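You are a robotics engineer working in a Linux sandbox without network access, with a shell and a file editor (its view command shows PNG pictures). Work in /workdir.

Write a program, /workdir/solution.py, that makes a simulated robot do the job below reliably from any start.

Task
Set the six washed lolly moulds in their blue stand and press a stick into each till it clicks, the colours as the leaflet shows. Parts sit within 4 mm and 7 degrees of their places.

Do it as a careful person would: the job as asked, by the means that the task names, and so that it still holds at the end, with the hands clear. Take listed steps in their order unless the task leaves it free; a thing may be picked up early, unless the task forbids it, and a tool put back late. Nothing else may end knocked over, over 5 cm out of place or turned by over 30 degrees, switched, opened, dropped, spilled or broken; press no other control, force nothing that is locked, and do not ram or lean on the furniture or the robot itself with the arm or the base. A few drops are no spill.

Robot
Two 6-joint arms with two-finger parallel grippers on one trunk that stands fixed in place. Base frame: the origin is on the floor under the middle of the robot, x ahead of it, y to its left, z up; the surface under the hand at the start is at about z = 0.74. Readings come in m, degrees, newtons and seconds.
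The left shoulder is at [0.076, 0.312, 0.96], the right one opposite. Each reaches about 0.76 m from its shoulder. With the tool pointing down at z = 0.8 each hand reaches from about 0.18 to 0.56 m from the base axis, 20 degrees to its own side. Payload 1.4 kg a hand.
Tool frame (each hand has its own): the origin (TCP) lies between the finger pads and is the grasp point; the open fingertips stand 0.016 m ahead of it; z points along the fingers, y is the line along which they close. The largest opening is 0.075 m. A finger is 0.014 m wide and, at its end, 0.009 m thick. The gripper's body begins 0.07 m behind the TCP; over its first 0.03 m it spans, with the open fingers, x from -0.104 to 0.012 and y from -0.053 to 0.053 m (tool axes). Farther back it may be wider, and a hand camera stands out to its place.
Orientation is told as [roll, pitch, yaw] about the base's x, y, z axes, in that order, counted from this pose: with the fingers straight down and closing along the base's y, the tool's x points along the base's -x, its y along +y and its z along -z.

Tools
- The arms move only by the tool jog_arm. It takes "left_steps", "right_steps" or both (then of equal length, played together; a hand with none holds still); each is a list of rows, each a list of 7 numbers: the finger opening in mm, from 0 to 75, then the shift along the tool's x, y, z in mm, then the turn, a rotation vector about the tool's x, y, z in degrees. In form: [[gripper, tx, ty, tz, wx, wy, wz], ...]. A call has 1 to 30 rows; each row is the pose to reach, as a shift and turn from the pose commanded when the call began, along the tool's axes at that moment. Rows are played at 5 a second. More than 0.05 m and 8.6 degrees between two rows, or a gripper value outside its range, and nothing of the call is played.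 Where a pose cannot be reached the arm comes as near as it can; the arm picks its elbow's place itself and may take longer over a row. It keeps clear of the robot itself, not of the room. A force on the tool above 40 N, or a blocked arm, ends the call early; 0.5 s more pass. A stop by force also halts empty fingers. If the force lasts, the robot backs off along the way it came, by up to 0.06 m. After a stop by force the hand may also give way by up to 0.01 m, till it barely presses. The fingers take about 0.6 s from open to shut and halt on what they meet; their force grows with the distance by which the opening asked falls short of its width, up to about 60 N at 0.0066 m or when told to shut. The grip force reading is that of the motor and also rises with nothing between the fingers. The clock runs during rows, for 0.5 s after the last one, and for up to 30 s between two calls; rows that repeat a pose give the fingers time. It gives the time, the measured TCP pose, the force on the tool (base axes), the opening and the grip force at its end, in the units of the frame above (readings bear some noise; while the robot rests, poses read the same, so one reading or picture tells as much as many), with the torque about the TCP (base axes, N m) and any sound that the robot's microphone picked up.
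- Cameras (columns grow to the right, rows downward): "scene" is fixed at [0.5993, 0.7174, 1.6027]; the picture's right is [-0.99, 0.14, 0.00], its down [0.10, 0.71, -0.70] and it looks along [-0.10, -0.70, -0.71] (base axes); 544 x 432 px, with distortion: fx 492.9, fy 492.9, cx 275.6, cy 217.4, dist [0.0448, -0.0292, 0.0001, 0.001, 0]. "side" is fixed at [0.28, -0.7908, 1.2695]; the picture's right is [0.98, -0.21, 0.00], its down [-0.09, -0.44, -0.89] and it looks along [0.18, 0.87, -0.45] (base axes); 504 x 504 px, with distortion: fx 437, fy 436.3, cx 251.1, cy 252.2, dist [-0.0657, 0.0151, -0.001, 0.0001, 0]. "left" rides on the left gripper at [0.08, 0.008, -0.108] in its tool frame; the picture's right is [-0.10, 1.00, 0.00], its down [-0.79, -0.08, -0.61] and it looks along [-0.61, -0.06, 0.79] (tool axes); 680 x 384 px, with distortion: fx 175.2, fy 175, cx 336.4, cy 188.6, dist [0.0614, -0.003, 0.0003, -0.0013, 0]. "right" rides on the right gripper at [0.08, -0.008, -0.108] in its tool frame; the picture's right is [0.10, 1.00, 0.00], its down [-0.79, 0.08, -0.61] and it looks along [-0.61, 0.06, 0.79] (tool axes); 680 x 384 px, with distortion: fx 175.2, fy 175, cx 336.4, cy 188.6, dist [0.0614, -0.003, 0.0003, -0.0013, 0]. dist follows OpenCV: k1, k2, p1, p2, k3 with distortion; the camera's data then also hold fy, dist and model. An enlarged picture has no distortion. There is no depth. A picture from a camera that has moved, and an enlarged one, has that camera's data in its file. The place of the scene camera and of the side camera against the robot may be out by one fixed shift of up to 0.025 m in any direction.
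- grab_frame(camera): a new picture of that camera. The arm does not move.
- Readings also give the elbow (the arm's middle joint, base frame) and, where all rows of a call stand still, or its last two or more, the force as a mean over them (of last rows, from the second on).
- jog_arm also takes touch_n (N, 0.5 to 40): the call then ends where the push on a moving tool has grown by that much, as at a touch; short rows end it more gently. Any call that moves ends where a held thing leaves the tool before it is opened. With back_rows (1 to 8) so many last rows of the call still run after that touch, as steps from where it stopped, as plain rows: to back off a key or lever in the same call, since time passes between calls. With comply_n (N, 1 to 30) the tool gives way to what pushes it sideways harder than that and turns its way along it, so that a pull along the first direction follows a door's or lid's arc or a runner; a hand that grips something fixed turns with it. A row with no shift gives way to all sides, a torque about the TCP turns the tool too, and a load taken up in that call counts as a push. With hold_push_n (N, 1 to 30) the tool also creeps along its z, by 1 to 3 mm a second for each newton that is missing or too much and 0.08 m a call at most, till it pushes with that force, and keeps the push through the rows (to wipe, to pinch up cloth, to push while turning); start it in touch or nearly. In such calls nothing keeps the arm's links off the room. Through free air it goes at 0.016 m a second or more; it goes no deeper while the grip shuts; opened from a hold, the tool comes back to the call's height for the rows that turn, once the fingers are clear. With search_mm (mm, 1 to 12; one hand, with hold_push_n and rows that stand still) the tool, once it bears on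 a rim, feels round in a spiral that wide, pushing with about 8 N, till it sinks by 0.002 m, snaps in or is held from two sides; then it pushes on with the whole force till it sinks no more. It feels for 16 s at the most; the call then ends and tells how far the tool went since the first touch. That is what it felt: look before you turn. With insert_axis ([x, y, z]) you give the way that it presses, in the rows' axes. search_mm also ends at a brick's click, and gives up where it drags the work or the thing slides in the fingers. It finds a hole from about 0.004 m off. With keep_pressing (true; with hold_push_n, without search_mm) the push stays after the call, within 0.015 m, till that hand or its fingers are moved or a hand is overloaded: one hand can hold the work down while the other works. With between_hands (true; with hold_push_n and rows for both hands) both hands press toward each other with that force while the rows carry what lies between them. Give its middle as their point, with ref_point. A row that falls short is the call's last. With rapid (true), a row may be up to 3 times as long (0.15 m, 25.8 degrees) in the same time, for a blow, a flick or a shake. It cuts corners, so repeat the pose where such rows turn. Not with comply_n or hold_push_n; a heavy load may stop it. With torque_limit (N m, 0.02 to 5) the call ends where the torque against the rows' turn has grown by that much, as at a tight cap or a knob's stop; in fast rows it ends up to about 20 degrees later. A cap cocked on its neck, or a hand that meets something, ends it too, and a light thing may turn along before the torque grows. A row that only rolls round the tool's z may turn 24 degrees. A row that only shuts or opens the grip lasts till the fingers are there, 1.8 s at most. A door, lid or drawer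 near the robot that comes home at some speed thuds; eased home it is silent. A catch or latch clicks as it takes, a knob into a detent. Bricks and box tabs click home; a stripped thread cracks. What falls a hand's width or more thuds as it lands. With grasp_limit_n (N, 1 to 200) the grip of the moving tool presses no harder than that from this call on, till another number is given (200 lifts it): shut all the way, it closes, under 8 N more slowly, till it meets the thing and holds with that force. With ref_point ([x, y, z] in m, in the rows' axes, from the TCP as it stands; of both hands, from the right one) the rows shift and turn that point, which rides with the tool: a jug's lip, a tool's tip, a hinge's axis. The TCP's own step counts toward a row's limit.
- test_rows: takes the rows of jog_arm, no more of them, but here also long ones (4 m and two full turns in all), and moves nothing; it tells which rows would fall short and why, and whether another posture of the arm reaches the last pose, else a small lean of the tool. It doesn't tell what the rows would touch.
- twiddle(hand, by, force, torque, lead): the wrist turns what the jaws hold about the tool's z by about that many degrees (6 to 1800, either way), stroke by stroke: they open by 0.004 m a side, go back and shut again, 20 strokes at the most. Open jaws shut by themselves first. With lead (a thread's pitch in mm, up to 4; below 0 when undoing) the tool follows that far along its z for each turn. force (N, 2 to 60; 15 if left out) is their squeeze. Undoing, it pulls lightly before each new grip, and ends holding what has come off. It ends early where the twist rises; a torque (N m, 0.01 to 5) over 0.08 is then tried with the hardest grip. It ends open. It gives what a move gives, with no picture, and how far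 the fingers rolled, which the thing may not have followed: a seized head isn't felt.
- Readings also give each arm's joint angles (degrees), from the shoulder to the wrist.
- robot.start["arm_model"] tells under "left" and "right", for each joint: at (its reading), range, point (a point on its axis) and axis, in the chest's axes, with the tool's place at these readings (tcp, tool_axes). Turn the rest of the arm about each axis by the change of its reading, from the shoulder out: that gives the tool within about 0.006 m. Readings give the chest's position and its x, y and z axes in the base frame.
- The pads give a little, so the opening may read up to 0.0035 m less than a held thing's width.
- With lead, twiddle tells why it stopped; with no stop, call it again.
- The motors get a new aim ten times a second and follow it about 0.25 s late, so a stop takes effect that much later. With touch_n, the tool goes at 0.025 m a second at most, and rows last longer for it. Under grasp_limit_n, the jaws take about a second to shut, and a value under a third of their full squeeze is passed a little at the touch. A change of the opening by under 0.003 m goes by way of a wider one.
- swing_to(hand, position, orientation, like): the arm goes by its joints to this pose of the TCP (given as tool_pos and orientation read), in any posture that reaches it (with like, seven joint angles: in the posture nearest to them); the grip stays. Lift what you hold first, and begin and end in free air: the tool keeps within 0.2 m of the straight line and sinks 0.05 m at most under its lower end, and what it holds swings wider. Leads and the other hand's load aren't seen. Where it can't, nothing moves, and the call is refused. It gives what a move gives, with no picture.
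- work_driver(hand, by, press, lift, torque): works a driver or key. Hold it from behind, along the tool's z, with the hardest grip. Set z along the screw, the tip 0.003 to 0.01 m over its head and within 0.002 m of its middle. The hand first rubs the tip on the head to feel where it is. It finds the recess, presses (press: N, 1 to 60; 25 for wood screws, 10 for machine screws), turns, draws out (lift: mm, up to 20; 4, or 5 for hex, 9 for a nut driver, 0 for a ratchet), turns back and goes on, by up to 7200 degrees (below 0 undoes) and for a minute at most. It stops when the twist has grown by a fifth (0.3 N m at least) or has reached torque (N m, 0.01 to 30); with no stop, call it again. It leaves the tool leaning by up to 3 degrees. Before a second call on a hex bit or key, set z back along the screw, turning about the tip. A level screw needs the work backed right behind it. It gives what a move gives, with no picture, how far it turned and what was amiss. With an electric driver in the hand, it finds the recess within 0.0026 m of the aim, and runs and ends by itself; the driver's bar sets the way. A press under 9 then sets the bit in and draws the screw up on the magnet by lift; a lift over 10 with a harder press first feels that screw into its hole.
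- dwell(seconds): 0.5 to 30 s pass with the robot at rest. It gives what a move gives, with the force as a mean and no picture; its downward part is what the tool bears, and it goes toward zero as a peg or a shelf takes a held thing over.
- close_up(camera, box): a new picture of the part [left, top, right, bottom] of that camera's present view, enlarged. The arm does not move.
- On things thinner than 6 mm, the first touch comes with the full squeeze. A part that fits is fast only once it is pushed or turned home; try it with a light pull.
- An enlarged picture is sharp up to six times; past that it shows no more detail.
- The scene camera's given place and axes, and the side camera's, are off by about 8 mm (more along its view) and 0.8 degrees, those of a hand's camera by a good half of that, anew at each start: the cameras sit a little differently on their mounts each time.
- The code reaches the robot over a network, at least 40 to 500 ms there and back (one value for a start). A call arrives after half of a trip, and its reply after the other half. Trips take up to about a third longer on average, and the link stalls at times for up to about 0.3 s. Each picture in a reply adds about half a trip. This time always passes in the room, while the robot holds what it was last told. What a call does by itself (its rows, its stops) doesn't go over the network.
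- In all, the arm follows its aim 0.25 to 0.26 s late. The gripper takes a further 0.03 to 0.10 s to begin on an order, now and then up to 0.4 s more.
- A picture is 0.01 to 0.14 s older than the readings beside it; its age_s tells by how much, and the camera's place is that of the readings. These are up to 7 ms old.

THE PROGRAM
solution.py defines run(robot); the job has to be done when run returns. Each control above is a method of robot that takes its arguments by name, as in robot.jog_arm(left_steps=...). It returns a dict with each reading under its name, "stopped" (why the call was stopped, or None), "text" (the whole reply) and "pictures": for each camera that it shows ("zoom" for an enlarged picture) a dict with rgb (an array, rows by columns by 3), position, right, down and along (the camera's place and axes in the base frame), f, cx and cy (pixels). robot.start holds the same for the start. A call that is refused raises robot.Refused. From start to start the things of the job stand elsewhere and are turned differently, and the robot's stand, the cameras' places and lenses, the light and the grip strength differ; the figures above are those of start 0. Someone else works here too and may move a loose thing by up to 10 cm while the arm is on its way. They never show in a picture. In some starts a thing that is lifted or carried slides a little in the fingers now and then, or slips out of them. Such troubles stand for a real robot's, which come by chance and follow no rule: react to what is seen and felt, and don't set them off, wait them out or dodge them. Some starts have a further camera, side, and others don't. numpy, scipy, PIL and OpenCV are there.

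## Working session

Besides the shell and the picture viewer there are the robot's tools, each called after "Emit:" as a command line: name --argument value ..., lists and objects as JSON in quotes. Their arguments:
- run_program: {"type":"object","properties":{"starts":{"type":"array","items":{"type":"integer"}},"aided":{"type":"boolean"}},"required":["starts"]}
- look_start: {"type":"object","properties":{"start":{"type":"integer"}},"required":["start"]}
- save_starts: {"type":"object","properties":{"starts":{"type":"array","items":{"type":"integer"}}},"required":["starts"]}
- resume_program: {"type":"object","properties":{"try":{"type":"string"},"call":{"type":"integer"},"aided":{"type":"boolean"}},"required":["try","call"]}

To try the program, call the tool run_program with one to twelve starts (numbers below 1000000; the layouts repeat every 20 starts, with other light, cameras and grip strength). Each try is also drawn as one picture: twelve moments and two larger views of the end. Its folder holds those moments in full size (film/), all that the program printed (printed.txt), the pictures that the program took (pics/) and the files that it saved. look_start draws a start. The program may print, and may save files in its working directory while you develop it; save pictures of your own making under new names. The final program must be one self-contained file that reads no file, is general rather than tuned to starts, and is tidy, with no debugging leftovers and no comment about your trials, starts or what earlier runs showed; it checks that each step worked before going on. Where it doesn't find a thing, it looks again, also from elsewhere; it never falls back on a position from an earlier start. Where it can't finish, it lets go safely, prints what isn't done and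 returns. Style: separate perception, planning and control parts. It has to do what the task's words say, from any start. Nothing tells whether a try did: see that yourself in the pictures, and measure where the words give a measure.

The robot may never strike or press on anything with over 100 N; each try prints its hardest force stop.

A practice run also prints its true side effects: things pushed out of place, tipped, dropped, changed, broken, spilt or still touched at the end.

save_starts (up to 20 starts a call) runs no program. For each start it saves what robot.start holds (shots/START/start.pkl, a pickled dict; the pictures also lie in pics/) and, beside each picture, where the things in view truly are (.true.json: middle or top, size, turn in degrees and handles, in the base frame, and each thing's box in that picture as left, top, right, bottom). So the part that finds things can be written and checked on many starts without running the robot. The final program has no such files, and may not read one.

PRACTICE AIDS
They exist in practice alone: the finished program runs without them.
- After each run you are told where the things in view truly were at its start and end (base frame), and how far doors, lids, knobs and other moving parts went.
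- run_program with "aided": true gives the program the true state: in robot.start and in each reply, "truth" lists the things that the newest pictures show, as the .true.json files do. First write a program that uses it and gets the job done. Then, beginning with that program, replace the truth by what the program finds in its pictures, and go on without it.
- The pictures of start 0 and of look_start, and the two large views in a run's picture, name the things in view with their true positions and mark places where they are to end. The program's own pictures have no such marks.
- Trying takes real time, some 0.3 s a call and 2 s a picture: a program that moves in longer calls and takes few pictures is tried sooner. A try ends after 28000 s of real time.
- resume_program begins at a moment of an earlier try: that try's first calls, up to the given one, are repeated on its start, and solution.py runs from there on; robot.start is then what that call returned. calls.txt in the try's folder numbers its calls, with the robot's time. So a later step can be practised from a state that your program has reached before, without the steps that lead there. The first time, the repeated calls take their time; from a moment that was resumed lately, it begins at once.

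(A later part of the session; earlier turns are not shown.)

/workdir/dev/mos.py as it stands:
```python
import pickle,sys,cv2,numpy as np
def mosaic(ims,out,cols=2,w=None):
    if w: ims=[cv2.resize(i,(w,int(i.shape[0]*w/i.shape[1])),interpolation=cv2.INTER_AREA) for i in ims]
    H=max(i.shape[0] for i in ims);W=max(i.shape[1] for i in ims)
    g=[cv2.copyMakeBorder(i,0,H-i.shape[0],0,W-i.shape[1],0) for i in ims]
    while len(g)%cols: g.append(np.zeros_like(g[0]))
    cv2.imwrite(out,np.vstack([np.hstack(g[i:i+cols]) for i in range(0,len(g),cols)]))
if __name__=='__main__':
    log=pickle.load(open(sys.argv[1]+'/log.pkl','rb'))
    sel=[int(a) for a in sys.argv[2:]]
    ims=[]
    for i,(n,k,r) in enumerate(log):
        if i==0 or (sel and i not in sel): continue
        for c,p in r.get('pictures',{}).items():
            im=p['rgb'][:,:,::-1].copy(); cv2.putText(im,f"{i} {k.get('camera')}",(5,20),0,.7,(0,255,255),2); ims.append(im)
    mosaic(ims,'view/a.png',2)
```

Emit:
run_program --starts '[152,153,154,155,156,157,158,159,160,161,162,163]'

```text
start 152: the program ran to its end; ended at 707 s after 417 calls; force stops 0; side effects: none; picture: runs/023_start152/film.png
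truly, at the start (base frame, m): lolly mould middle [0.583, 0.325, 0.771], turned -90.0 degrees; lolly mould middle [0.583, 0.25, 0.771], turned -90.0 degrees; lolly mould middle [0.583, 0.175, 0.771], turned -90.0 degrees; lolly mould middle [0.413, 0.325, 0.771], turned -90.0 degrees; lolly mould middle [0.413, 0.25, 0.771], turned -90.0 degrees; lolly mould middle [0.413, 0.175, 0.771], turned -90.0 degrees; lolly stick middle [0.405, -0.31, 0.802], turned -90.0 degrees; lolly stick middle [0.405, -0.21, 0.802], turned -90.0 degrees; lolly stick middle [0.485, -0.31, 0.802], turned -90.0 degrees; lolly stick middle [0.565, -0.21, 0.802], turned -90.0 degrees; lolly stick middle [0.565, -0.31, 0.802], turned -90.0 degrees; lolly stick middle [0.485, -0.21, 0.802], turned -90.0 degrees
truly, at the end (base frame, m): lolly mould middle [0.448, 0.058, 0.803], turned -136.0 degrees; lolly mould middle [0.451, -0.076, 0.803], turned -159.0 degrees; lolly mould middle [0.523, -0.01, 0.803], turned 139.0 degrees; lolly mould middle [0.45, -0.011, 0.803], turned 123.0 degrees; lolly mould middle [0.523, 0.057, 0.803], turned 135.0 degrees; lolly mould middle [0.523, -0.077, 0.803], turned 134.0 degrees; lolly stick middle [0.523, 0.057, 0.838], turned -66.0 degrees; lolly stick middle [0.523, -0.01, 0.838], turned -81.0 degrees; lolly stick middle [0.523, -0.077, 0.838], turned -56.0 degrees; lolly stick middle [0.448, 0.058, 0.838], turned -40.0 degrees; lolly stick middle [0.45, -0.011, 0.838], turned -61.0 degrees; lolly stick middle [0.451, -0.076, 0.838], turned -69.0 degrees
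All six moulds stand with their sticks clicked in.

start 153: the program ran to its end; ended at 700 s after 404 calls; force stops 0; side effects: none; picture: runs/023_start153/film.png
truly, at the start (base frame, m): lolly mould middle [0.583, 0.325, 0.771], turned -90.0 degrees; lolly mould middle [0.583, 0.25, 0.771], turned -90.0 degrees; lolly mould middle [0.583, 0.175, 0.771], turned -90.0 degrees; lolly mould middle [0.413, 0.325, 0.771], turned -90.0 degrees; lolly mould middle [0.413, 0.25, 0.771], turned -90.0 degrees; lolly mould middle [0.413, 0.175, 0.771], turned -90.0 degrees; lolly stick middle [0.405, -0.31, 0.802], turned -90.0 degrees; lolly stick middle [0.405, -0.21, 0.802], turned -90.0 degrees; lolly stick middle [0.485, -0.31, 0.802], turned -90.0 degrees; lolly stick middle [0.565, -0.21, 0.802], turned -90.0 degrees; lolly stick middle [0.565, -0.31, 0.802], turned -90.0 degrees; lolly stick middle [0.485, -0.21, 0.802], turned -90.0 degrees; mould stand middle [0.485, -0.01, 0.783], turned -90.0 degrees; wooden draining board middle [0.505, -0.01, 0.771], turned -90.0 degrees
truly, at the end (base frame, m): lolly mould middle [0.449, 0.057, 0.803], turned 148.0 degrees; lolly mould middle [0.45, -0.076, 0.803], turned 141.0 degrees; lolly mould middle [0.523, -0.009, 0.803], turned 136.0 degrees; lolly mould middle [0.449, -0.011, 0.803], turned 125.0 degrees; lolly mould middle [0.519, 0.056, 0.803], turned 134.0 degrees; lolly mould middle [0.521, -0.079, 0.803], turned 136.0 degrees; lolly stick middle [0.519, 0.056, 0.838], turned -40.0 degrees; lolly stick middle [0.523, -0.009, 0.838], turned -102.0 degrees; lolly stick middle [0.521, -0.079, 0.838], turned -81.0 degrees; lolly stick middle [0.449, 0.057, 0.838], turned -64.0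 degrees; lolly stick middle [0.449, -0.011, 0.838], turned -76.0 degrees; lolly stick middle [0.45, -0.076, 0.838], turned -40.0 degrees
All six moulds stand with their sticks clicked in.

start 154: the program ran to its end; ended at 786 s after 421 calls; force stops 0; side effects: none; picture: runs/023_start154/film.png
truly, at the start (base frame, m): lolly mould middle [0.583, 0.325, 0.771], turned -90.0 degrees; lolly mould middle [0.583, 0.25, 0.771], turned -90.0 degrees; lolly mould middle [0.583, 0.175, 0.771], turned -90.0 degrees; lolly mould middle [0.413, 0.325, 0.771], turned -90.0 degrees; lolly mould middle [0.413, 0.25, 0.771], turned -90.0 degrees; lolly mould middle [0.413, 0.175, 0.771], turned -90.0 degrees; lolly stick middle [0.405, -0.31, 0.802], turned -90.0 degrees; lolly stick middle [0.405, -0.21, 0.802], turned -90.0 degrees; lolly stick middle [0.485, -0.31, 0.802], turned -90.0 degrees; lolly stick middle [0.565, -0.21, 0.802], turned -90.0 degrees; lolly stick middle [0.565, -0.31, 0.802], turned -90.0 degrees; lolly stick middle [0.485, -0.21, 0.802], turned -90.0 degrees; mould stand middle [0.485, -0.01, 0.783], turned -90.0 degrees; wooden draining board middle [0.505, -0.01, 0.771], turned -90.0 degrees
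truly, at the end (base frame, m): lolly mould middle [0.451, 0.056, 0.803], turned 149.0 degrees; lolly mould middle [0.448, -0.078, 0.803], turned 126.0 degrees; lolly mould middle [0.523, -0.011, 0.803], turned 170.0 degrees; lolly mould middle [0.449, -0.01, 0.803], turned 131.0 degrees; lolly mould middle [0.522, 0.055, 0.803], turned -127.0 degrees; lolly mould middle [0.522, -0.078, 0.803], turned -45.0 degrees; lolly stick middle [0.522, 0.055, 0.838], turned -68.0 degrees; lolly stick middle [0.523, -0.011, 0.838], turned -101.0 degrees; lolly stick middle [0.522, -0.078, 0.838], turned -69.0 degrees; lolly stick middle [0.451, 0.056, 0.838], turned -60.0 degrees; lolly stick middle [0.449, -0.01, 0.838], turned -79.0 degrees; lolly stick middle [0.448, -0.078, 0.838], turned -37.0 degrees
back right mould: the left arm was stopped: stopped in row 8 (left hand): the held thing left the tool; the commanded pose is now the measured one
back middle mould: the white mould has slid in the fingers
All six moulds stand with their sticks clicked in.

start 155: the program ran to its end; ended at 793 s after 398 calls; force stops 0; side effects: none; picture: runs/023_start155/film.png
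truly, at the start (base frame, m): lolly mould middle [0.583, 0.325, 0.771], turned -90.0 degrees; lolly mould middle [0.583, 0.25, 0.771], turned -90.0 degrees; lolly mould middle [0.583, 0.175, 0.771], turned -90.0 degrees; lolly mould middle [0.413, 0.325, 0.771], turned -90.0 degrees; lolly mould middle [0.413, 0.25, 0.771], turned -90.0 degrees; lolly mould middle [0.413, 0.175, 0.771], turned -90.0 degrees; lolly stick middle [0.405, -0.31, 0.802], turned -90.0 degrees; lolly stick middle [0.405, -0.21, 0.802], turned -90.0 degrees; lolly stick middle [0.485, -0.31, 0.802], turned -90.0 degrees; lolly stick middle [0.565, -0.21, 0.802], turned -90.0 degrees; lolly stick middle [0.565, -0.31, 0.802], turned -90.0 degrees; lolly stick middle [0.485, -0.21, 0.802], turned -90.0 degrees
truly, at the end (base frame, m): lolly mould middle [0.449, 0.057, 0.803], turned 140.0 degrees; lolly mould middle [0.448, -0.076, 0.803], turned 125.0 degrees; lolly mould middle [0.521, -0.011, 0.803], turned 124.0 degrees; lolly mould middle [0.449, -0.009, 0.803], turned 127.0 degrees; lolly mould middle [0.522, 0.056, 0.803], turned -134.0 degrees; lolly mould middle [0.522, -0.079, 0.803], turned -139.0 degrees; lolly stick middle [0.522, 0.056, 0.838], turned -69.0 degrees; lolly stick middle [0.521, -0.011, 0.838], turned -54.0 degrees; lolly stick middle [0.522, -0.079, 0.838], turned -84.0 degrees; lolly stick middle [0.449, 0.057, 0.838], turned -68.0 degrees; lolly stick middle [0.449, -0.009, 0.838], turned -77.0 degrees; lolly stick middle [0.448, -0.076, 0.838], turned -43.0 degrees
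All six moulds stand with their sticks clicked in.

start 156: the program ran to its end; ended at 760 s after 402 calls; force stops 1, the hardest at 40 N; side effects: none; picture: runs/023_start156/film.png
truly, at the start (base frame, m): lolly mould middle [0.583, 0.325, 0.771], turned -90.0 degrees; lolly mould middle [0.583, 0.25, 0.771], turned -90.0 degrees; lolly mould middle [0.583, 0.175, 0.771], turned -90.0 degrees; lolly mould middle [0.413, 0.325, 0.771], turned -90.0 degrees; lolly mould middle [0.413, 0.25, 0.771], turned -90.0 degrees; lolly mould middle [0.413, 0.175, 0.771], turned -90.0 degrees; lolly stick middle [0.405, -0.31, 0.802], turned -90.0 degrees; lolly stick middle [0.405, -0.21, 0.802], turned -90.0 degrees; lolly stick middle [0.485, -0.31, 0.802], turned -90.0 degrees; lolly stick middle [0.565, -0.21, 0.802], turned -90.0 degrees; lolly stick middle [0.565, -0.31, 0.802], turned -90.0 degrees; lolly stick middle [0.485, -0.21, 0.802], turned -90.0 degrees
truly, at the end (base frame, m): lolly mould middle [0.45, 0.056, 0.803], turned -135.0 degrees; lolly mould middle [0.45, -0.077, 0.803], turned 127.0 degrees; lolly mould middle [0.523, -0.01, 0.803], turned 137.0 degrees; lolly mould middle [0.451, -0.01, 0.803], turned 132.0 degrees; lolly mould middle [0.523, 0.058, 0.803], turned -135.0 degrees; lolly mould middle [0.522, -0.078, 0.803], turned 134.0 degrees; lolly stick middle [0.523, 0.058, 0.838], turned -52.0 degrees; lolly stick middle [0.523, -0.01, 0.838], turned -88.0 degrees; lolly stick middle [0.522, -0.078, 0.838], turned -83.0 degrees; lolly stick middle [0.45, 0.056, 0.838], turned -56.0 degrees; lolly stick middle [0.451, -0.01, 0.838], turned -78.0 degrees; lolly stick middle [0.45, -0.077, 0.838], turned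 -67.0 degrees
All six moulds stand with their sticks clicked in.

start 157: the program ran to its end; ended at 707 s after 392 calls; force stops 0; side effects: none; picture: runs/023_start157/film.png
truly, at the start (base frame, m): lolly mould middle [0.583, 0.325, 0.771], turned -90.0 degrees; lolly mould middle [0.583, 0.25, 0.771], turned -90.0 degrees; lolly mould middle [0.583, 0.175, 0.771], turned -90.0 degrees; lolly mould middle [0.413, 0.325, 0.771], turned -90.0 degrees; lolly mould middle [0.413, 0.25, 0.771], turned -90.0 degrees; lolly mould middle [0.413, 0.175, 0.771], turned -90.0 degrees; lolly stick middle [0.405, -0.31, 0.802], turned -90.0 degrees; lolly stick middle [0.405, -0.21, 0.802], turned -90.0 degrees; lolly stick middle [0.485, -0.31, 0.802], turned -90.0 degrees; lolly stick middle [0.565, -0.21, 0.802], turned -90.0 degrees; lolly stick middle [0.565, -0.31, 0.802], turned -90.0 degrees; lolly stick middle [0.485, -0.21, 0.802], turned -90.0 degrees; mould stand middle [0.485, -0.01, 0.783], turned -90.0 degrees; wooden draining board middle [0.505, -0.01, 0.771], turned -90.0 degrees
truly, at the end (base frame, m): lolly mould middle [0.45, 0.056, 0.803], turned 143.0 degrees; lolly mould middle [0.45, -0.076, 0.803], turned 121.0 degrees; lolly mould middle [0.523, -0.008, 0.803], turned 132.0 degrees; lolly mould middle [0.449, -0.011, 0.803], turned 112.0 degrees; lolly mould middle [0.52, 0.057, 0.803], turned -128.0 degrees; lolly mould middle [0.52, -0.076, 0.803], turned 131.0 degrees; lolly stick middle [0.52, 0.057, 0.838], turned -64.0 degrees; lolly stick middle [0.523, -0.008, 0.838], turned -60.0 degrees; lolly stick middle [0.52, -0.076, 0.838], turned -78.0 degrees; lolly stick middle [0.45, 0.056, 0.838],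 turned -72.0 degrees; lolly stick middle [0.449, -0.011, 0.838], turned -79.0 degrees; lolly stick middle [0.45, -0.076, 0.838], turned -48.0 degrees
All six moulds stand with their sticks clicked in.

start 158: the program ran to its end; ended at 793 s after 410 calls; force stops 0; side effects: none; picture: runs/023_start158/film.png
truly, at the start (base frame, m): lolly mould middle [0.583, 0.325, 0.771], turned -90.0 degrees; lolly mould middle [0.583, 0.25, 0.771], turned -90.0 degrees; lolly mould middle [0.583, 0.175, 0.771], turned -90.0 degrees; lolly mould middle [0.413, 0.325, 0.771], turned -90.0 degrees; lolly mould middle [0.413, 0.25, 0.771], turned -90.0 degrees; lolly mould middle [0.413, 0.175, 0.771], turned -90.0 degrees; lolly stick middle [0.405, -0.31, 0.802], turned -90.0 degrees; lolly stick middle [0.405, -0.21, 0.802], turned -90.0 degrees; lolly stick middle [0.485, -0.31, 0.802], turned -90.0 degrees; lolly stick middle [0.565, -0.21, 0.802], turned -90.0 degrees; lolly stick middle [0.565, -0.31, 0.802], turned -90.0 degrees; lolly stick middle [0.485, -0.21, 0.802], turned -90.0 degrees; mould stand middle [0.485, -0.01, 0.783], turned -90.0 degrees; wooden draining board middle [0.505, -0.01, 0.771], turned -90.0 degrees
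truly, at the end (base frame, m): lolly mould middle [0.449, 0.057, 0.803], turned 145.0 degrees; lolly mould middle [0.448, -0.078, 0.803], turned 144.0 degrees; lolly mould middle [0.522, -0.009, 0.803], turned 129.0 degrees; lolly mould middle [0.45, -0.01, 0.803], turned 123.0 degrees; lolly mould middle [0.522, 0.058, 0.803], turned 136.0 degrees; lolly mould middle [0.521, -0.077, 0.803], turned 139.0 degrees; lolly stick middle [0.522, 0.058, 0.838], turned -23.0 degrees; lolly stick middle [0.522, -0.009, 0.838], turned -47.0 degrees; lolly stick middle [0.521, -0.077, 0.838], turned -61.0 degrees; lolly stick middle [0.449, 0.057, 0.838], turned -63.0 degrees; lolly stick middle [0.45, -0.01, 0.838], turned -78.0 degrees; lolly stick middle [0.448, -0.078, 0.838], turned -74.0 degrees
All six moulds stand with their sticks clicked in.

start 159: the program ran to its end; ended at 801 s after 451 calls; force stops 0; side effects: none; picture: runs/023_start159/film.png
truly, at the start (base frame, m): lolly mould middle [0.583, 0.325, 0.771], turned -90.0 degrees; lolly mould middle [0.583, 0.25, 0.771], turned -90.0 degrees; lolly mould middle [0.583, 0.175, 0.771], turned -90.0 degrees; lolly mould middle [0.413, 0.325, 0.771], turned -90.0 degrees; lolly mould middle [0.413, 0.25, 0.771], turned -90.0 degrees; lolly mould middle [0.413, 0.175, 0.771], turned -90.0 degrees; lolly stick middle [0.405, -0.31, 0.802], turned -90.0 degrees; lolly stick middle [0.405, -0.21, 0.802], turned -90.0 degrees; lolly stick middle [0.485, -0.31, 0.802], turned -90.0 degrees; lolly stick middle [0.565, -0.21, 0.802], turned -90.0 degrees; lolly stick middle [0.565, -0.31, 0.802], turned -90.0 degrees; lolly stick middle [0.485, -0.21, 0.802], turned -90.0 degrees
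truly, at the end (base frame, m): lolly mould middle [0.448, 0.055, 0.803], turned 148.0 degrees; lolly mould middle [0.448, -0.076, 0.803], turned 123.0 degrees; lolly mould middle [0.522, -0.011, 0.803], turned 135.0 degrees; lolly mould middle [0.447, -0.011, 0.803], turned 122.0 degrees; lolly mould middle [0.522, 0.055, 0.803], turned -46.0 degrees; lolly mould middle [0.52, -0.078, 0.803], turned 132.0 degrees; lolly stick middle [0.522, 0.055, 0.838], turned -63.0 degrees; lolly stick middle [0.522, -0.011, 0.838], turned -102.0 degrees; lolly stick middle [0.52, -0.078, 0.838], turned -70.0 degrees; lolly stick middle [0.448, 0.055, 0.838], turned -59.0 degrees; lolly stick middle [0.447, -0.011, 0.838], turned -76.0 degrees; lolly stick middle [0.448, -0.076, 0.838], turned -43.0 degrees
back left mould: the left arm was stopped: stopped in row 8 (left hand): the held thing left the tool; the commanded pose is now the measured one
back left mould: the left arm was stopped: stopped in row 3 (left hand): the force on the tool changed by as much as was asked; the commanded pose now lies on the row's line, as far along as the tool got
back left mould: the left arm was stopped: stopped in row 3 (left hand): the force on the tool changed by as much as was asked; the commanded pose now lies on the row's line, as far along as the tool got
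back left mould: the fingers did not close on the white mould
All six moulds stand with their sticks clicked in.

start 160: the program ran to its end; ended at 740 s after 418 calls; force stops 0; side effects: none; picture: runs/023_start160/film.png
truly, at the start (base frame, m): lolly mould middle [0.583, 0.325, 0.771], turned -90.0 degrees; lolly mould middle [0.583, 0.25, 0.771], turned -90.0 degrees; lolly mould middle [0.583, 0.175, 0.771], turned -90.0 degrees; lolly mould middle [0.413, 0.325, 0.771], turned -90.0 degrees; lolly mould middle [0.413, 0.25, 0.771], turned -90.0 degrees; lolly mould middle [0.413, 0.175, 0.771], turned -90.0 degrees; lolly stick middle [0.405, -0.31, 0.802], turned -90.0 degrees; lolly stick middle [0.405, -0.21, 0.802], turned -90.0 degrees; lolly stick middle [0.485, -0.31, 0.802], turned -90.0 degrees; lolly stick middle [0.565, -0.21, 0.802], turned -90.0 degrees; lolly stick middle [0.565, -0.31, 0.802], turned -90.0 degrees; lolly stick middle [0.485, -0.21, 0.802], turned -90.0 degrees
truly, at the end (base frame, m): lolly mould middle [0.448, 0.057, 0.803], turned 134.0 degrees; lolly mould middle [0.448, -0.075, 0.803], turned 135.0 degrees; lolly mould middle [0.521, -0.01, 0.803], turned 131.0 degrees; lolly mould middle [0.45, -0.009, 0.803], turned 123.0 degrees; lolly mould middle [0.52, 0.057, 0.803], turned -128.0 degrees; lolly mould middle [0.52, -0.075, 0.803], turned 132.0 degrees; lolly stick middle [0.52, 0.057, 0.838], turned -37.0 degrees; lolly stick middle [0.521, -0.01, 0.838], turned -99.0 degrees; lolly stick middle [0.52, -0.075, 0.838], turned -80.0 degrees; lolly stick middle [0.448, 0.057, 0.838], turned -50.0 degrees; lolly stick middle [0.45, -0.009, 0.838], turned -65.0 degrees; lolly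 stick middle [0.448, -0.075, 0.838], turned -41.0 degrees
All six moulds stand with their sticks clicked in.

start 161: the program ran to its end; ended at 892 s after 432 calls; force stops 0; side effects: none; picture: runs/023_start161/film.png
truly, at the start (base frame, m): lolly mould middle [0.583, 0.325, 0.771], turned -90.0 degrees; lolly mould middle [0.583, 0.25, 0.771], turned -90.0 degrees; lolly mould middle [0.583, 0.175, 0.771], turned -90.0 degrees; lolly mould middle [0.413, 0.325, 0.771], turned -90.0 degrees; lolly mould middle [0.413, 0.25, 0.771], turned -90.0 degrees; lolly mould middle [0.413, 0.175, 0.771], turned -90.0 degrees; lolly stick middle [0.405, -0.31, 0.802], turned -90.0 degrees; lolly stick middle [0.405, -0.21, 0.802], turned -90.0 degrees; lolly stick middle [0.485, -0.31, 0.802], turned -90.0 degrees; lolly stick middle [0.565, -0.21, 0.802], turned -90.0 degrees; lolly stick middle [0.565, -0.31, 0.802], turned -90.0 degrees; lolly stick middle [0.485, -0.21, 0.802], turned -90.0 degrees; mould stand middle [0.485, -0.01, 0.783], turned -90.0 degrees; wooden draining board middle [0.505, -0.01, 0.771], turned -90.0 degrees
truly, at the end (base frame, m): lolly mould middle [0.45, 0.058, 0.803], turned 127.0 degrees; lolly mould middle [0.45, -0.076, 0.803], turned 143.0 degrees; lolly mould middle [0.522, -0.01, 0.803], turned 133.0 degrees; lolly mould middle [0.45, -0.008, 0.803], turned 165.0 degrees; lolly mould middle [0.522, 0.057, 0.803], turned 137.0 degrees; lolly mould middle [0.52, -0.078, 0.803], turned 134.0 degrees; lolly stick middle [0.522, 0.057, 0.838], turned -64.0 degrees; lolly stick middle [0.522, -0.01, 0.838], turned -100.0 degrees; lolly stick middle [0.52, -0.078, 0.838], turned -75.0 degrees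; lolly stick middle [0.45, 0.058, 0.838], turned -44.0 degrees; lolly stick middle [0.45, -0.008, 0.838], turned -73.0 degrees; lolly stick middle [0.45, -0.076, 0.838], turned -43.0 degrees
front left mould: the left arm was stopped: stopped in row 3 (left hand): the held thing left the tool; the commanded pose is now the measured one
front left stick: the green stick has slid in the fingers
All six moulds stand with their sticks clicked in.

start 162: the program ran to its end; ended at 699 s after 409 calls; force stops 0; side effects: none; picture: runs/023_start162/film.png
truly, at the start (base frame, m): lolly mould middle [0.583, 0.325, 0.771], turned -90.0 degrees; lolly mould middle [0.583, 0.25, 0.771], turned -90.0 degrees; lolly mould middle [0.583, 0.175, 0.771], turned -90.0 degrees; lolly mould middle [0.413, 0.325, 0.771], turned -90.0 degrees; lolly mould middle [0.413, 0.25, 0.771], turned -90.0 degrees; lolly mould middle [0.413, 0.175, 0.771], turned -90.0 degrees; lolly stick middle [0.405, -0.31, 0.802], turned -90.0 degrees; lolly stick middle [0.405, -0.21, 0.802], turned -90.0 degrees; lolly stick middle [0.485, -0.31, 0.802], turned -90.0 degrees; lolly stick middle [0.565, -0.21, 0.802], turned -90.0 degrees; lolly stick middle [0.565, -0.31, 0.802], turned -90.0 degrees; lolly stick middle [0.485, -0.21, 0.802], turned -90.0 degrees
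truly, at the end (base frame, m): lolly mould middle [0.45, 0.055, 0.803], turned 144.0 degrees; lolly mould middle [0.449, -0.078, 0.803], turned 127.0 degrees; lolly mould middle [0.52, -0.011, 0.803], turned 130.0 degrees; lolly mould middle [0.447, -0.012, 0.803], turned 127.0 degrees; lolly mould middle [0.52, 0.055, 0.803], turned 134.0 degrees; lolly mould middle [0.519, -0.079, 0.803], turned 132.0 degrees; lolly stick middle [0.52, 0.055, 0.838], turned -69.0 degrees; lolly stick middle [0.52, -0.011, 0.838], turned -103.0 degrees; lolly stick middle [0.519, -0.079, 0.838], turned -80.0 degrees; lolly stick middle [0.45, 0.055, 0.838], turned -39.0 degrees; lolly stick middle [0.447, -0.012, 0.838], turned -69.0 degrees; lolly stick middle [0.449, -0.078, 0.838], turned -63.0 degrees
All six moulds stand with their sticks clicked in.

start 163: the program ran to its end; ended at 3532 s after 1375 calls; force stops 0; side effects: none; picture: runs/023_start163/film.png
truly, at the start (base frame, m): lolly mould middle [0.583, 0.325, 0.771], turned -90.0 degrees; lolly mould middle [0.583, 0.25, 0.771], turned -90.0 degrees; lolly mould middle [0.583, 0.175, 0.771], turned -90.0 degrees; lolly mould middle [0.413, 0.325, 0.771], turned -90.0 degrees; lolly mould middle [0.413, 0.25, 0.771], turned -90.0 degrees; lolly mould middle [0.413, 0.175, 0.771], turned -90.0 degrees; lolly stick middle [0.405, -0.31, 0.802], turned -90.0 degrees; lolly stick middle [0.405, -0.21, 0.802], turned -90.0 degrees; lolly stick middle [0.485, -0.31, 0.802], turned -90.0 degrees; lolly stick middle [0.565, -0.21, 0.802], turned -90.0 degrees; lolly stick middle [0.565, -0.31, 0.802], turned -90.0 degrees; lolly stick middle [0.485, -0.21, 0.802], turned -90.0 degrees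; mould stand middle [0.485, -0.01, 0.783], turned -90.0 degrees; wooden draining board middle [0.505, -0.01, 0.771], turned -90.0 degrees
truly, at the end (base frame, m): lolly mould middle [0.433, -0.014, 0.806], turned 163.0 degrees; lolly mould middle [0.429, -0.078, 0.808], turned 101.0 degrees; lolly mould middle [0.503, -0.014, 0.806], turned 43.0 degrees; lolly mould middle [0.499, -0.083, 0.808], turned -17.0 degrees; lolly mould middle [0.457, -0.255, 0.769], turned -42.0 degrees; lolly mould middle [0.483, 0.228, 0.769], turned 150.0 degrees; lolly stick middle [0.455, 0.283, 0.774], turned -57.0 degrees; lolly stick middle [0.503, -0.013, 0.842], turned 124.0 degrees; lolly stick middle [0.499, -0.082, 0.844], turned -177.0 degrees; lolly stick middle [0.558, -0.207, 0.802], turned -88.0 degrees; lolly stick middle [0.433, -0.013, 0.842], turned -75.0 degrees; lolly stick middle [0.429, -0.077, 0.844], turned -63.0 degrees
ed
front middle mould: the white mould is not seated
front middle mould: the white mould is not seated
front middle mould: the white mould is not seated
front middle mould: the white mould is not seated
front middle mould: the white mould is not seated
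front middle mould: the white mould is not seated
front left mould: the white mould has slid in the fingers
front left mould: the white mould is not seated
front left mould: the white mould is not seated
front left mould: the white mould is not seated
front left mould: the white mould is not seated
front left mould: the white mould is not seated
front left mould: the white mould is not seated
front left mould: the white mould is not seated
front left mould: the white mould is not seated
front left mould: the white mould is not seated
back right stick: the purple stick is not seated
back right stick: the purple stick is not seen in the hand
back right stick: the purple stick is not seen in the hand
back right stick: the purple stick is not seen in the hand
back right stick: no loose purple stick was found
back middle stick: the yellow stick is not seated
back middle stick: the yellow stick is not seen in the hand
back left stick: the red stick did not click
back left stick: the red stick has slid in the fingers
back left stick: the red stick did not click
back left stick: the seat for the red stick is not where it was expected
back left stick: no hand can get at the red stick
back left stick: the fingers did not close on the red stick
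back left stick: the seat for the red stick is not where it was expected
back left stick: the seat for the red stick is not where it was expected
back left stick: the seat for the red stick is not where it was expected
back left stick: the left arm was stopped: stopped in row 3 (left hand): the force on the tool changed by as much as was asked; the commanded pose now lies on the row's line, as far along as the tool got
back middle mould: the white mould is not seen in the hand
back middle mould: the white mould has slid in the fingers
back middle mould: the white mould has slid in the fingers
front middle mould: no hand can get at the white mould
front left mould: no hand can get at the white mould
front left mould: no hand can get at the white mould
front left mould: no hand can get at the white mould
back right stick: no loose purple stick was found
back right stick: no loose purple stick was found
Not done: back left mould, front left mould, back left stick, front left stick
```

```bash
cd /workdir; head -40 runs/023_start163/printed.txt | cut -c1-200; cat dev/pv.py; ls runs/023_start163/pics | wc -l; ls runs/023_start163/pics | head -8
```

```text
front middle mould: the left arm was stopped: stopped in row 7 (left hand): the held thing left the tool; the commanded pose is now the measured one
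front middle mould: the left arm was stopped: stopped in row 3 (left hand): the force on the tool changed by as much as was asked; the commanded pose now lies on the row's line, as far along as the to
front middle mould: the left arm was stopped: stopped in row 3 (left hand): the force on the tool changed by as much as was asked; the commanded pose now lies on the row's line, as far along as the to
front middle mould: the white mould is not seated
front middle mould: the white mould is not seated
front middle mould: the white mould is not seated
front middle mould: the white mould is not seated
front middle mould: the white mould is not seated
front middle mould: the white mould is not seated
front middle mould: the white mould is not seated
front left mould: the white mould has slid in the fingers
front left mould: the white mould is not seated
front left mould: the white mould is not seated
front left mould: the white mould is not seated
front left mould: the white mould is not seated
front left mould: the white mould is not seated
front left mould: the white mould is not seated
front left mould: the white mould is not seated
front left mould: the white mould is not seated
front left mould: the white mould is not seated
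back right stick: the purple stick is not seated
back right stick: the purple stick is not seen in the hand
back right stick: the purple stick is not seen in the hand
back right stick: the purple stick is not seen in the hand
back right stick: no loose purple stick was found
back middle stick: the yellow stick is not seated
back middle stick: the yellow stick is not seen in the hand
back left stick: the red stick did not click
back left stick: the red stick has slid in the fingers
back left stick: the red stick did not click
back left stick: the seat for the red stick is not where it was expected
back left stick: no hand can get at the red stick
back left stick: the fingers did not close on the red stick
back left stick: the seat for the red stick is not where it was expected
back left stick: the seat for the red stick is not where it was expected
back left stick: the seat for the red stick is not where it was expected
back left stick: the left arm was stopped: stopped in row 3 (left hand): the force on the tool changed by as much as was asked; the commanded pose now lies on the row's line, as far along as the tool 
back middle mould: the white mould is not seen in the hand
back middle mould: the white mould has slid in the fingers
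back middle mould: the white mould has slid in the fingers
"""pv.py RUN call... : raw pictures of a plain run by call number"""
import sys,glob,cv2
sys.path.insert(0,'/workdir/dev')
from mos import mosaic
run=sys.argv[1]
calls=[int(l.split()[0]) for l in open(run+'/calls.txt') if 'close_up' in l]
pics=sorted(glob.glob(run+'/pics/*_zoom.png'))
assert len(calls)==len(pics),(len(calls),len(pics))
m=dict(zip(calls,pics)); lo,hi=int(sys.argv[2]),int(sys.argv[3]); ims=[]
for c in calls:
    if lo<=c<=hi:
        im=cv2.imread(m[c]); cv2.putText(im,str(c),(5,25),0,.9,(0,255,0),2); ims.append(im)
mosaic(ims,'view/a.png',3,520)
638
000_left.json
000_left.png
000_right.json
000_right.png
000_scene.json
000_scene.png
000_side.json
000_side.png
```

View /workdir/runs/023_start163/film.png

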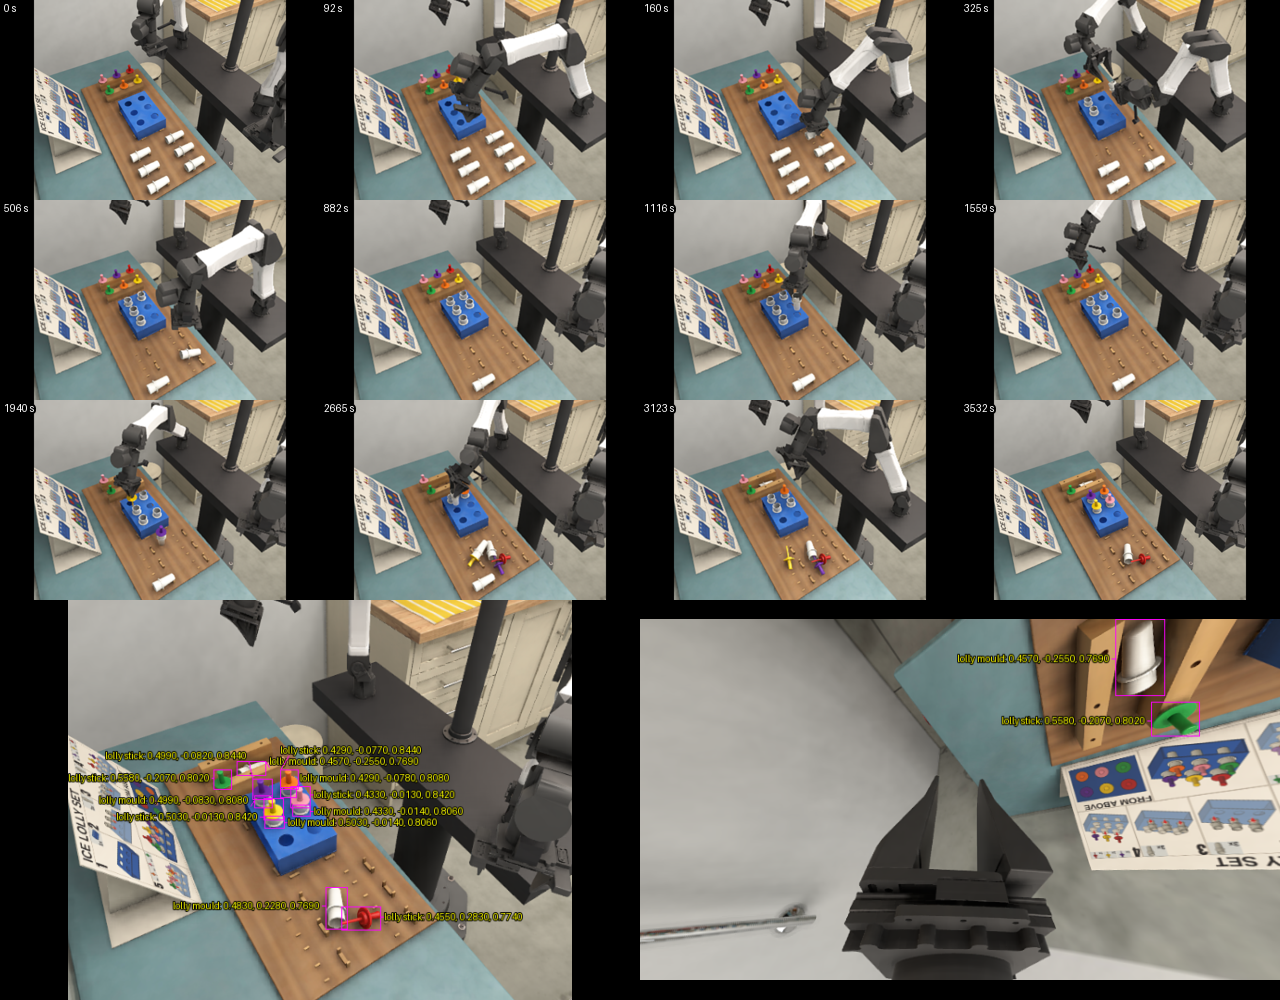

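```bash
cd /workdir && awk '$2>470 && $2<900 {printf "%s:%d%s ", $1,$2,($4=="close_up"?"*":"")}' runs/023_start163/calls.txt; python3 dev/pv.py runs/023_start163 232 300
```

```text
234:471 235:472 236:472* 237:475 238:475* 239:480 240:480* 241:483 242:484 243:486 244:487 245:489 246:490 247:491* 248:495 249:496* 250:498 251:499 252:500 253:502 254:506 255:507 256:507* 257:514 258:515* 259:518 260:523 261:525 262:526 263:527 264:528 265:534 266:538 267:539* 268:540 269:543 270:544 271:546 272:547 273:548 274:549 275:550 276:552 277:558 278:561 279:561* 280:562 281:563* 282:564 283:568 284:569 285:570 286:571 287:572 288:574 289:575 290:575* 291:580 292:586 293:587 294:587* 295:600 296:601* 297:609 298:613 299:614* 300:615 301:617 302:618 303:619 304:623 305:624 306:625 307:626 308:628 309:630 310:630* 311:632 312:632* 313:634 314:638 315:639 316:640 317:641 318:642 319:643* 320:648 321:652 322:652* 323:677 324:677* 325:680 326:680* 327:685 328:685* 329:688 330:689 331:691 332:692 333:693 334:695 335:697 336:698 337:698* 338:700 339:700* 340:702 341:706 342:707 343:708 344:709 345:710 346:711* 347:713 348:714 349:714* 350:722 351:722* 352:726 353:727* 354:729 355:732 356:734 357:735 358:736 359:738 360:739 361:739* 362:741 363:741* 364:743 365:747 366:748 367:749 368:750 369:752 370:752* 371:755 372:756 373:757* 374:774 375:774* 376:778 377:779* 378:780 379:783 380:783 381:786 382:787 383:789 384:789 385:791 386:795 387:795* 388:797 389:797* 390:798 391:802 392:803 393:805 394:806 395:807 396:807* 397:810 398:811 399:812* 400:821 401:821* 402:827 403:827* 404:830 405:832 406:833 407:835 408:837 409:838 410:840 411:840* 412:842 413:842* 414:844 415:848 416:849 417:850 418:851 419:852 420:853* 421:856 422:857 423:857* 424:872 425:872* 426:881 427:887 428:887* 429:889 430:889*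 431:892 432:893 433:894 434:895 435:897 436:898 437:899 
```

View /workdir/view/a.png

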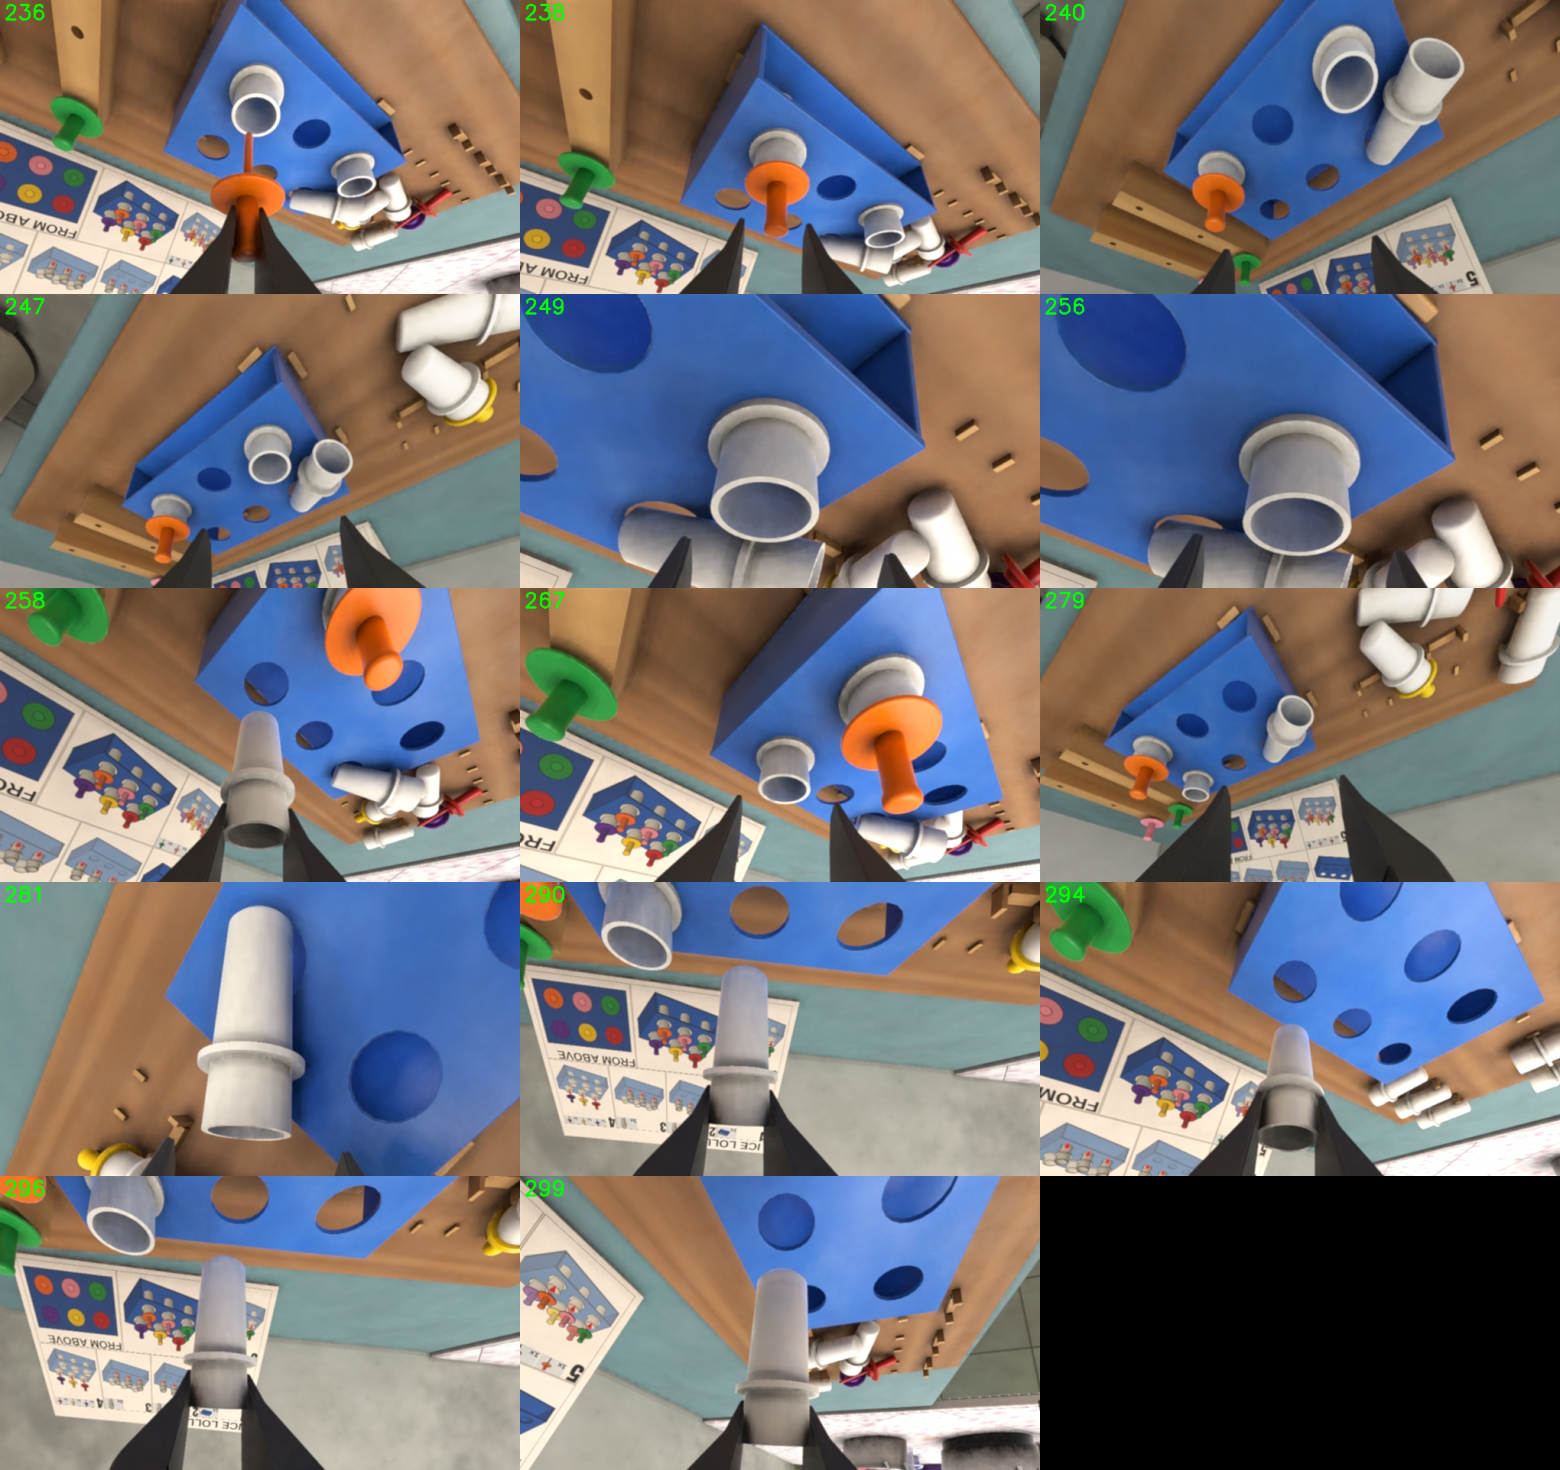

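```bash
cd /workdir && sed -i "s#pics=sorted(glob.glob(run+'/pics/\*_zoom.png'))#pics=sorted(glob.glob(run+'/pics/*_zoom.png'),key=lambda f:int(f.split('/')[-1].split('_')[0]))#" dev/pv.py && python3 dev/pv.py runs/023_start163 247 324
```

```text
(no output)
```

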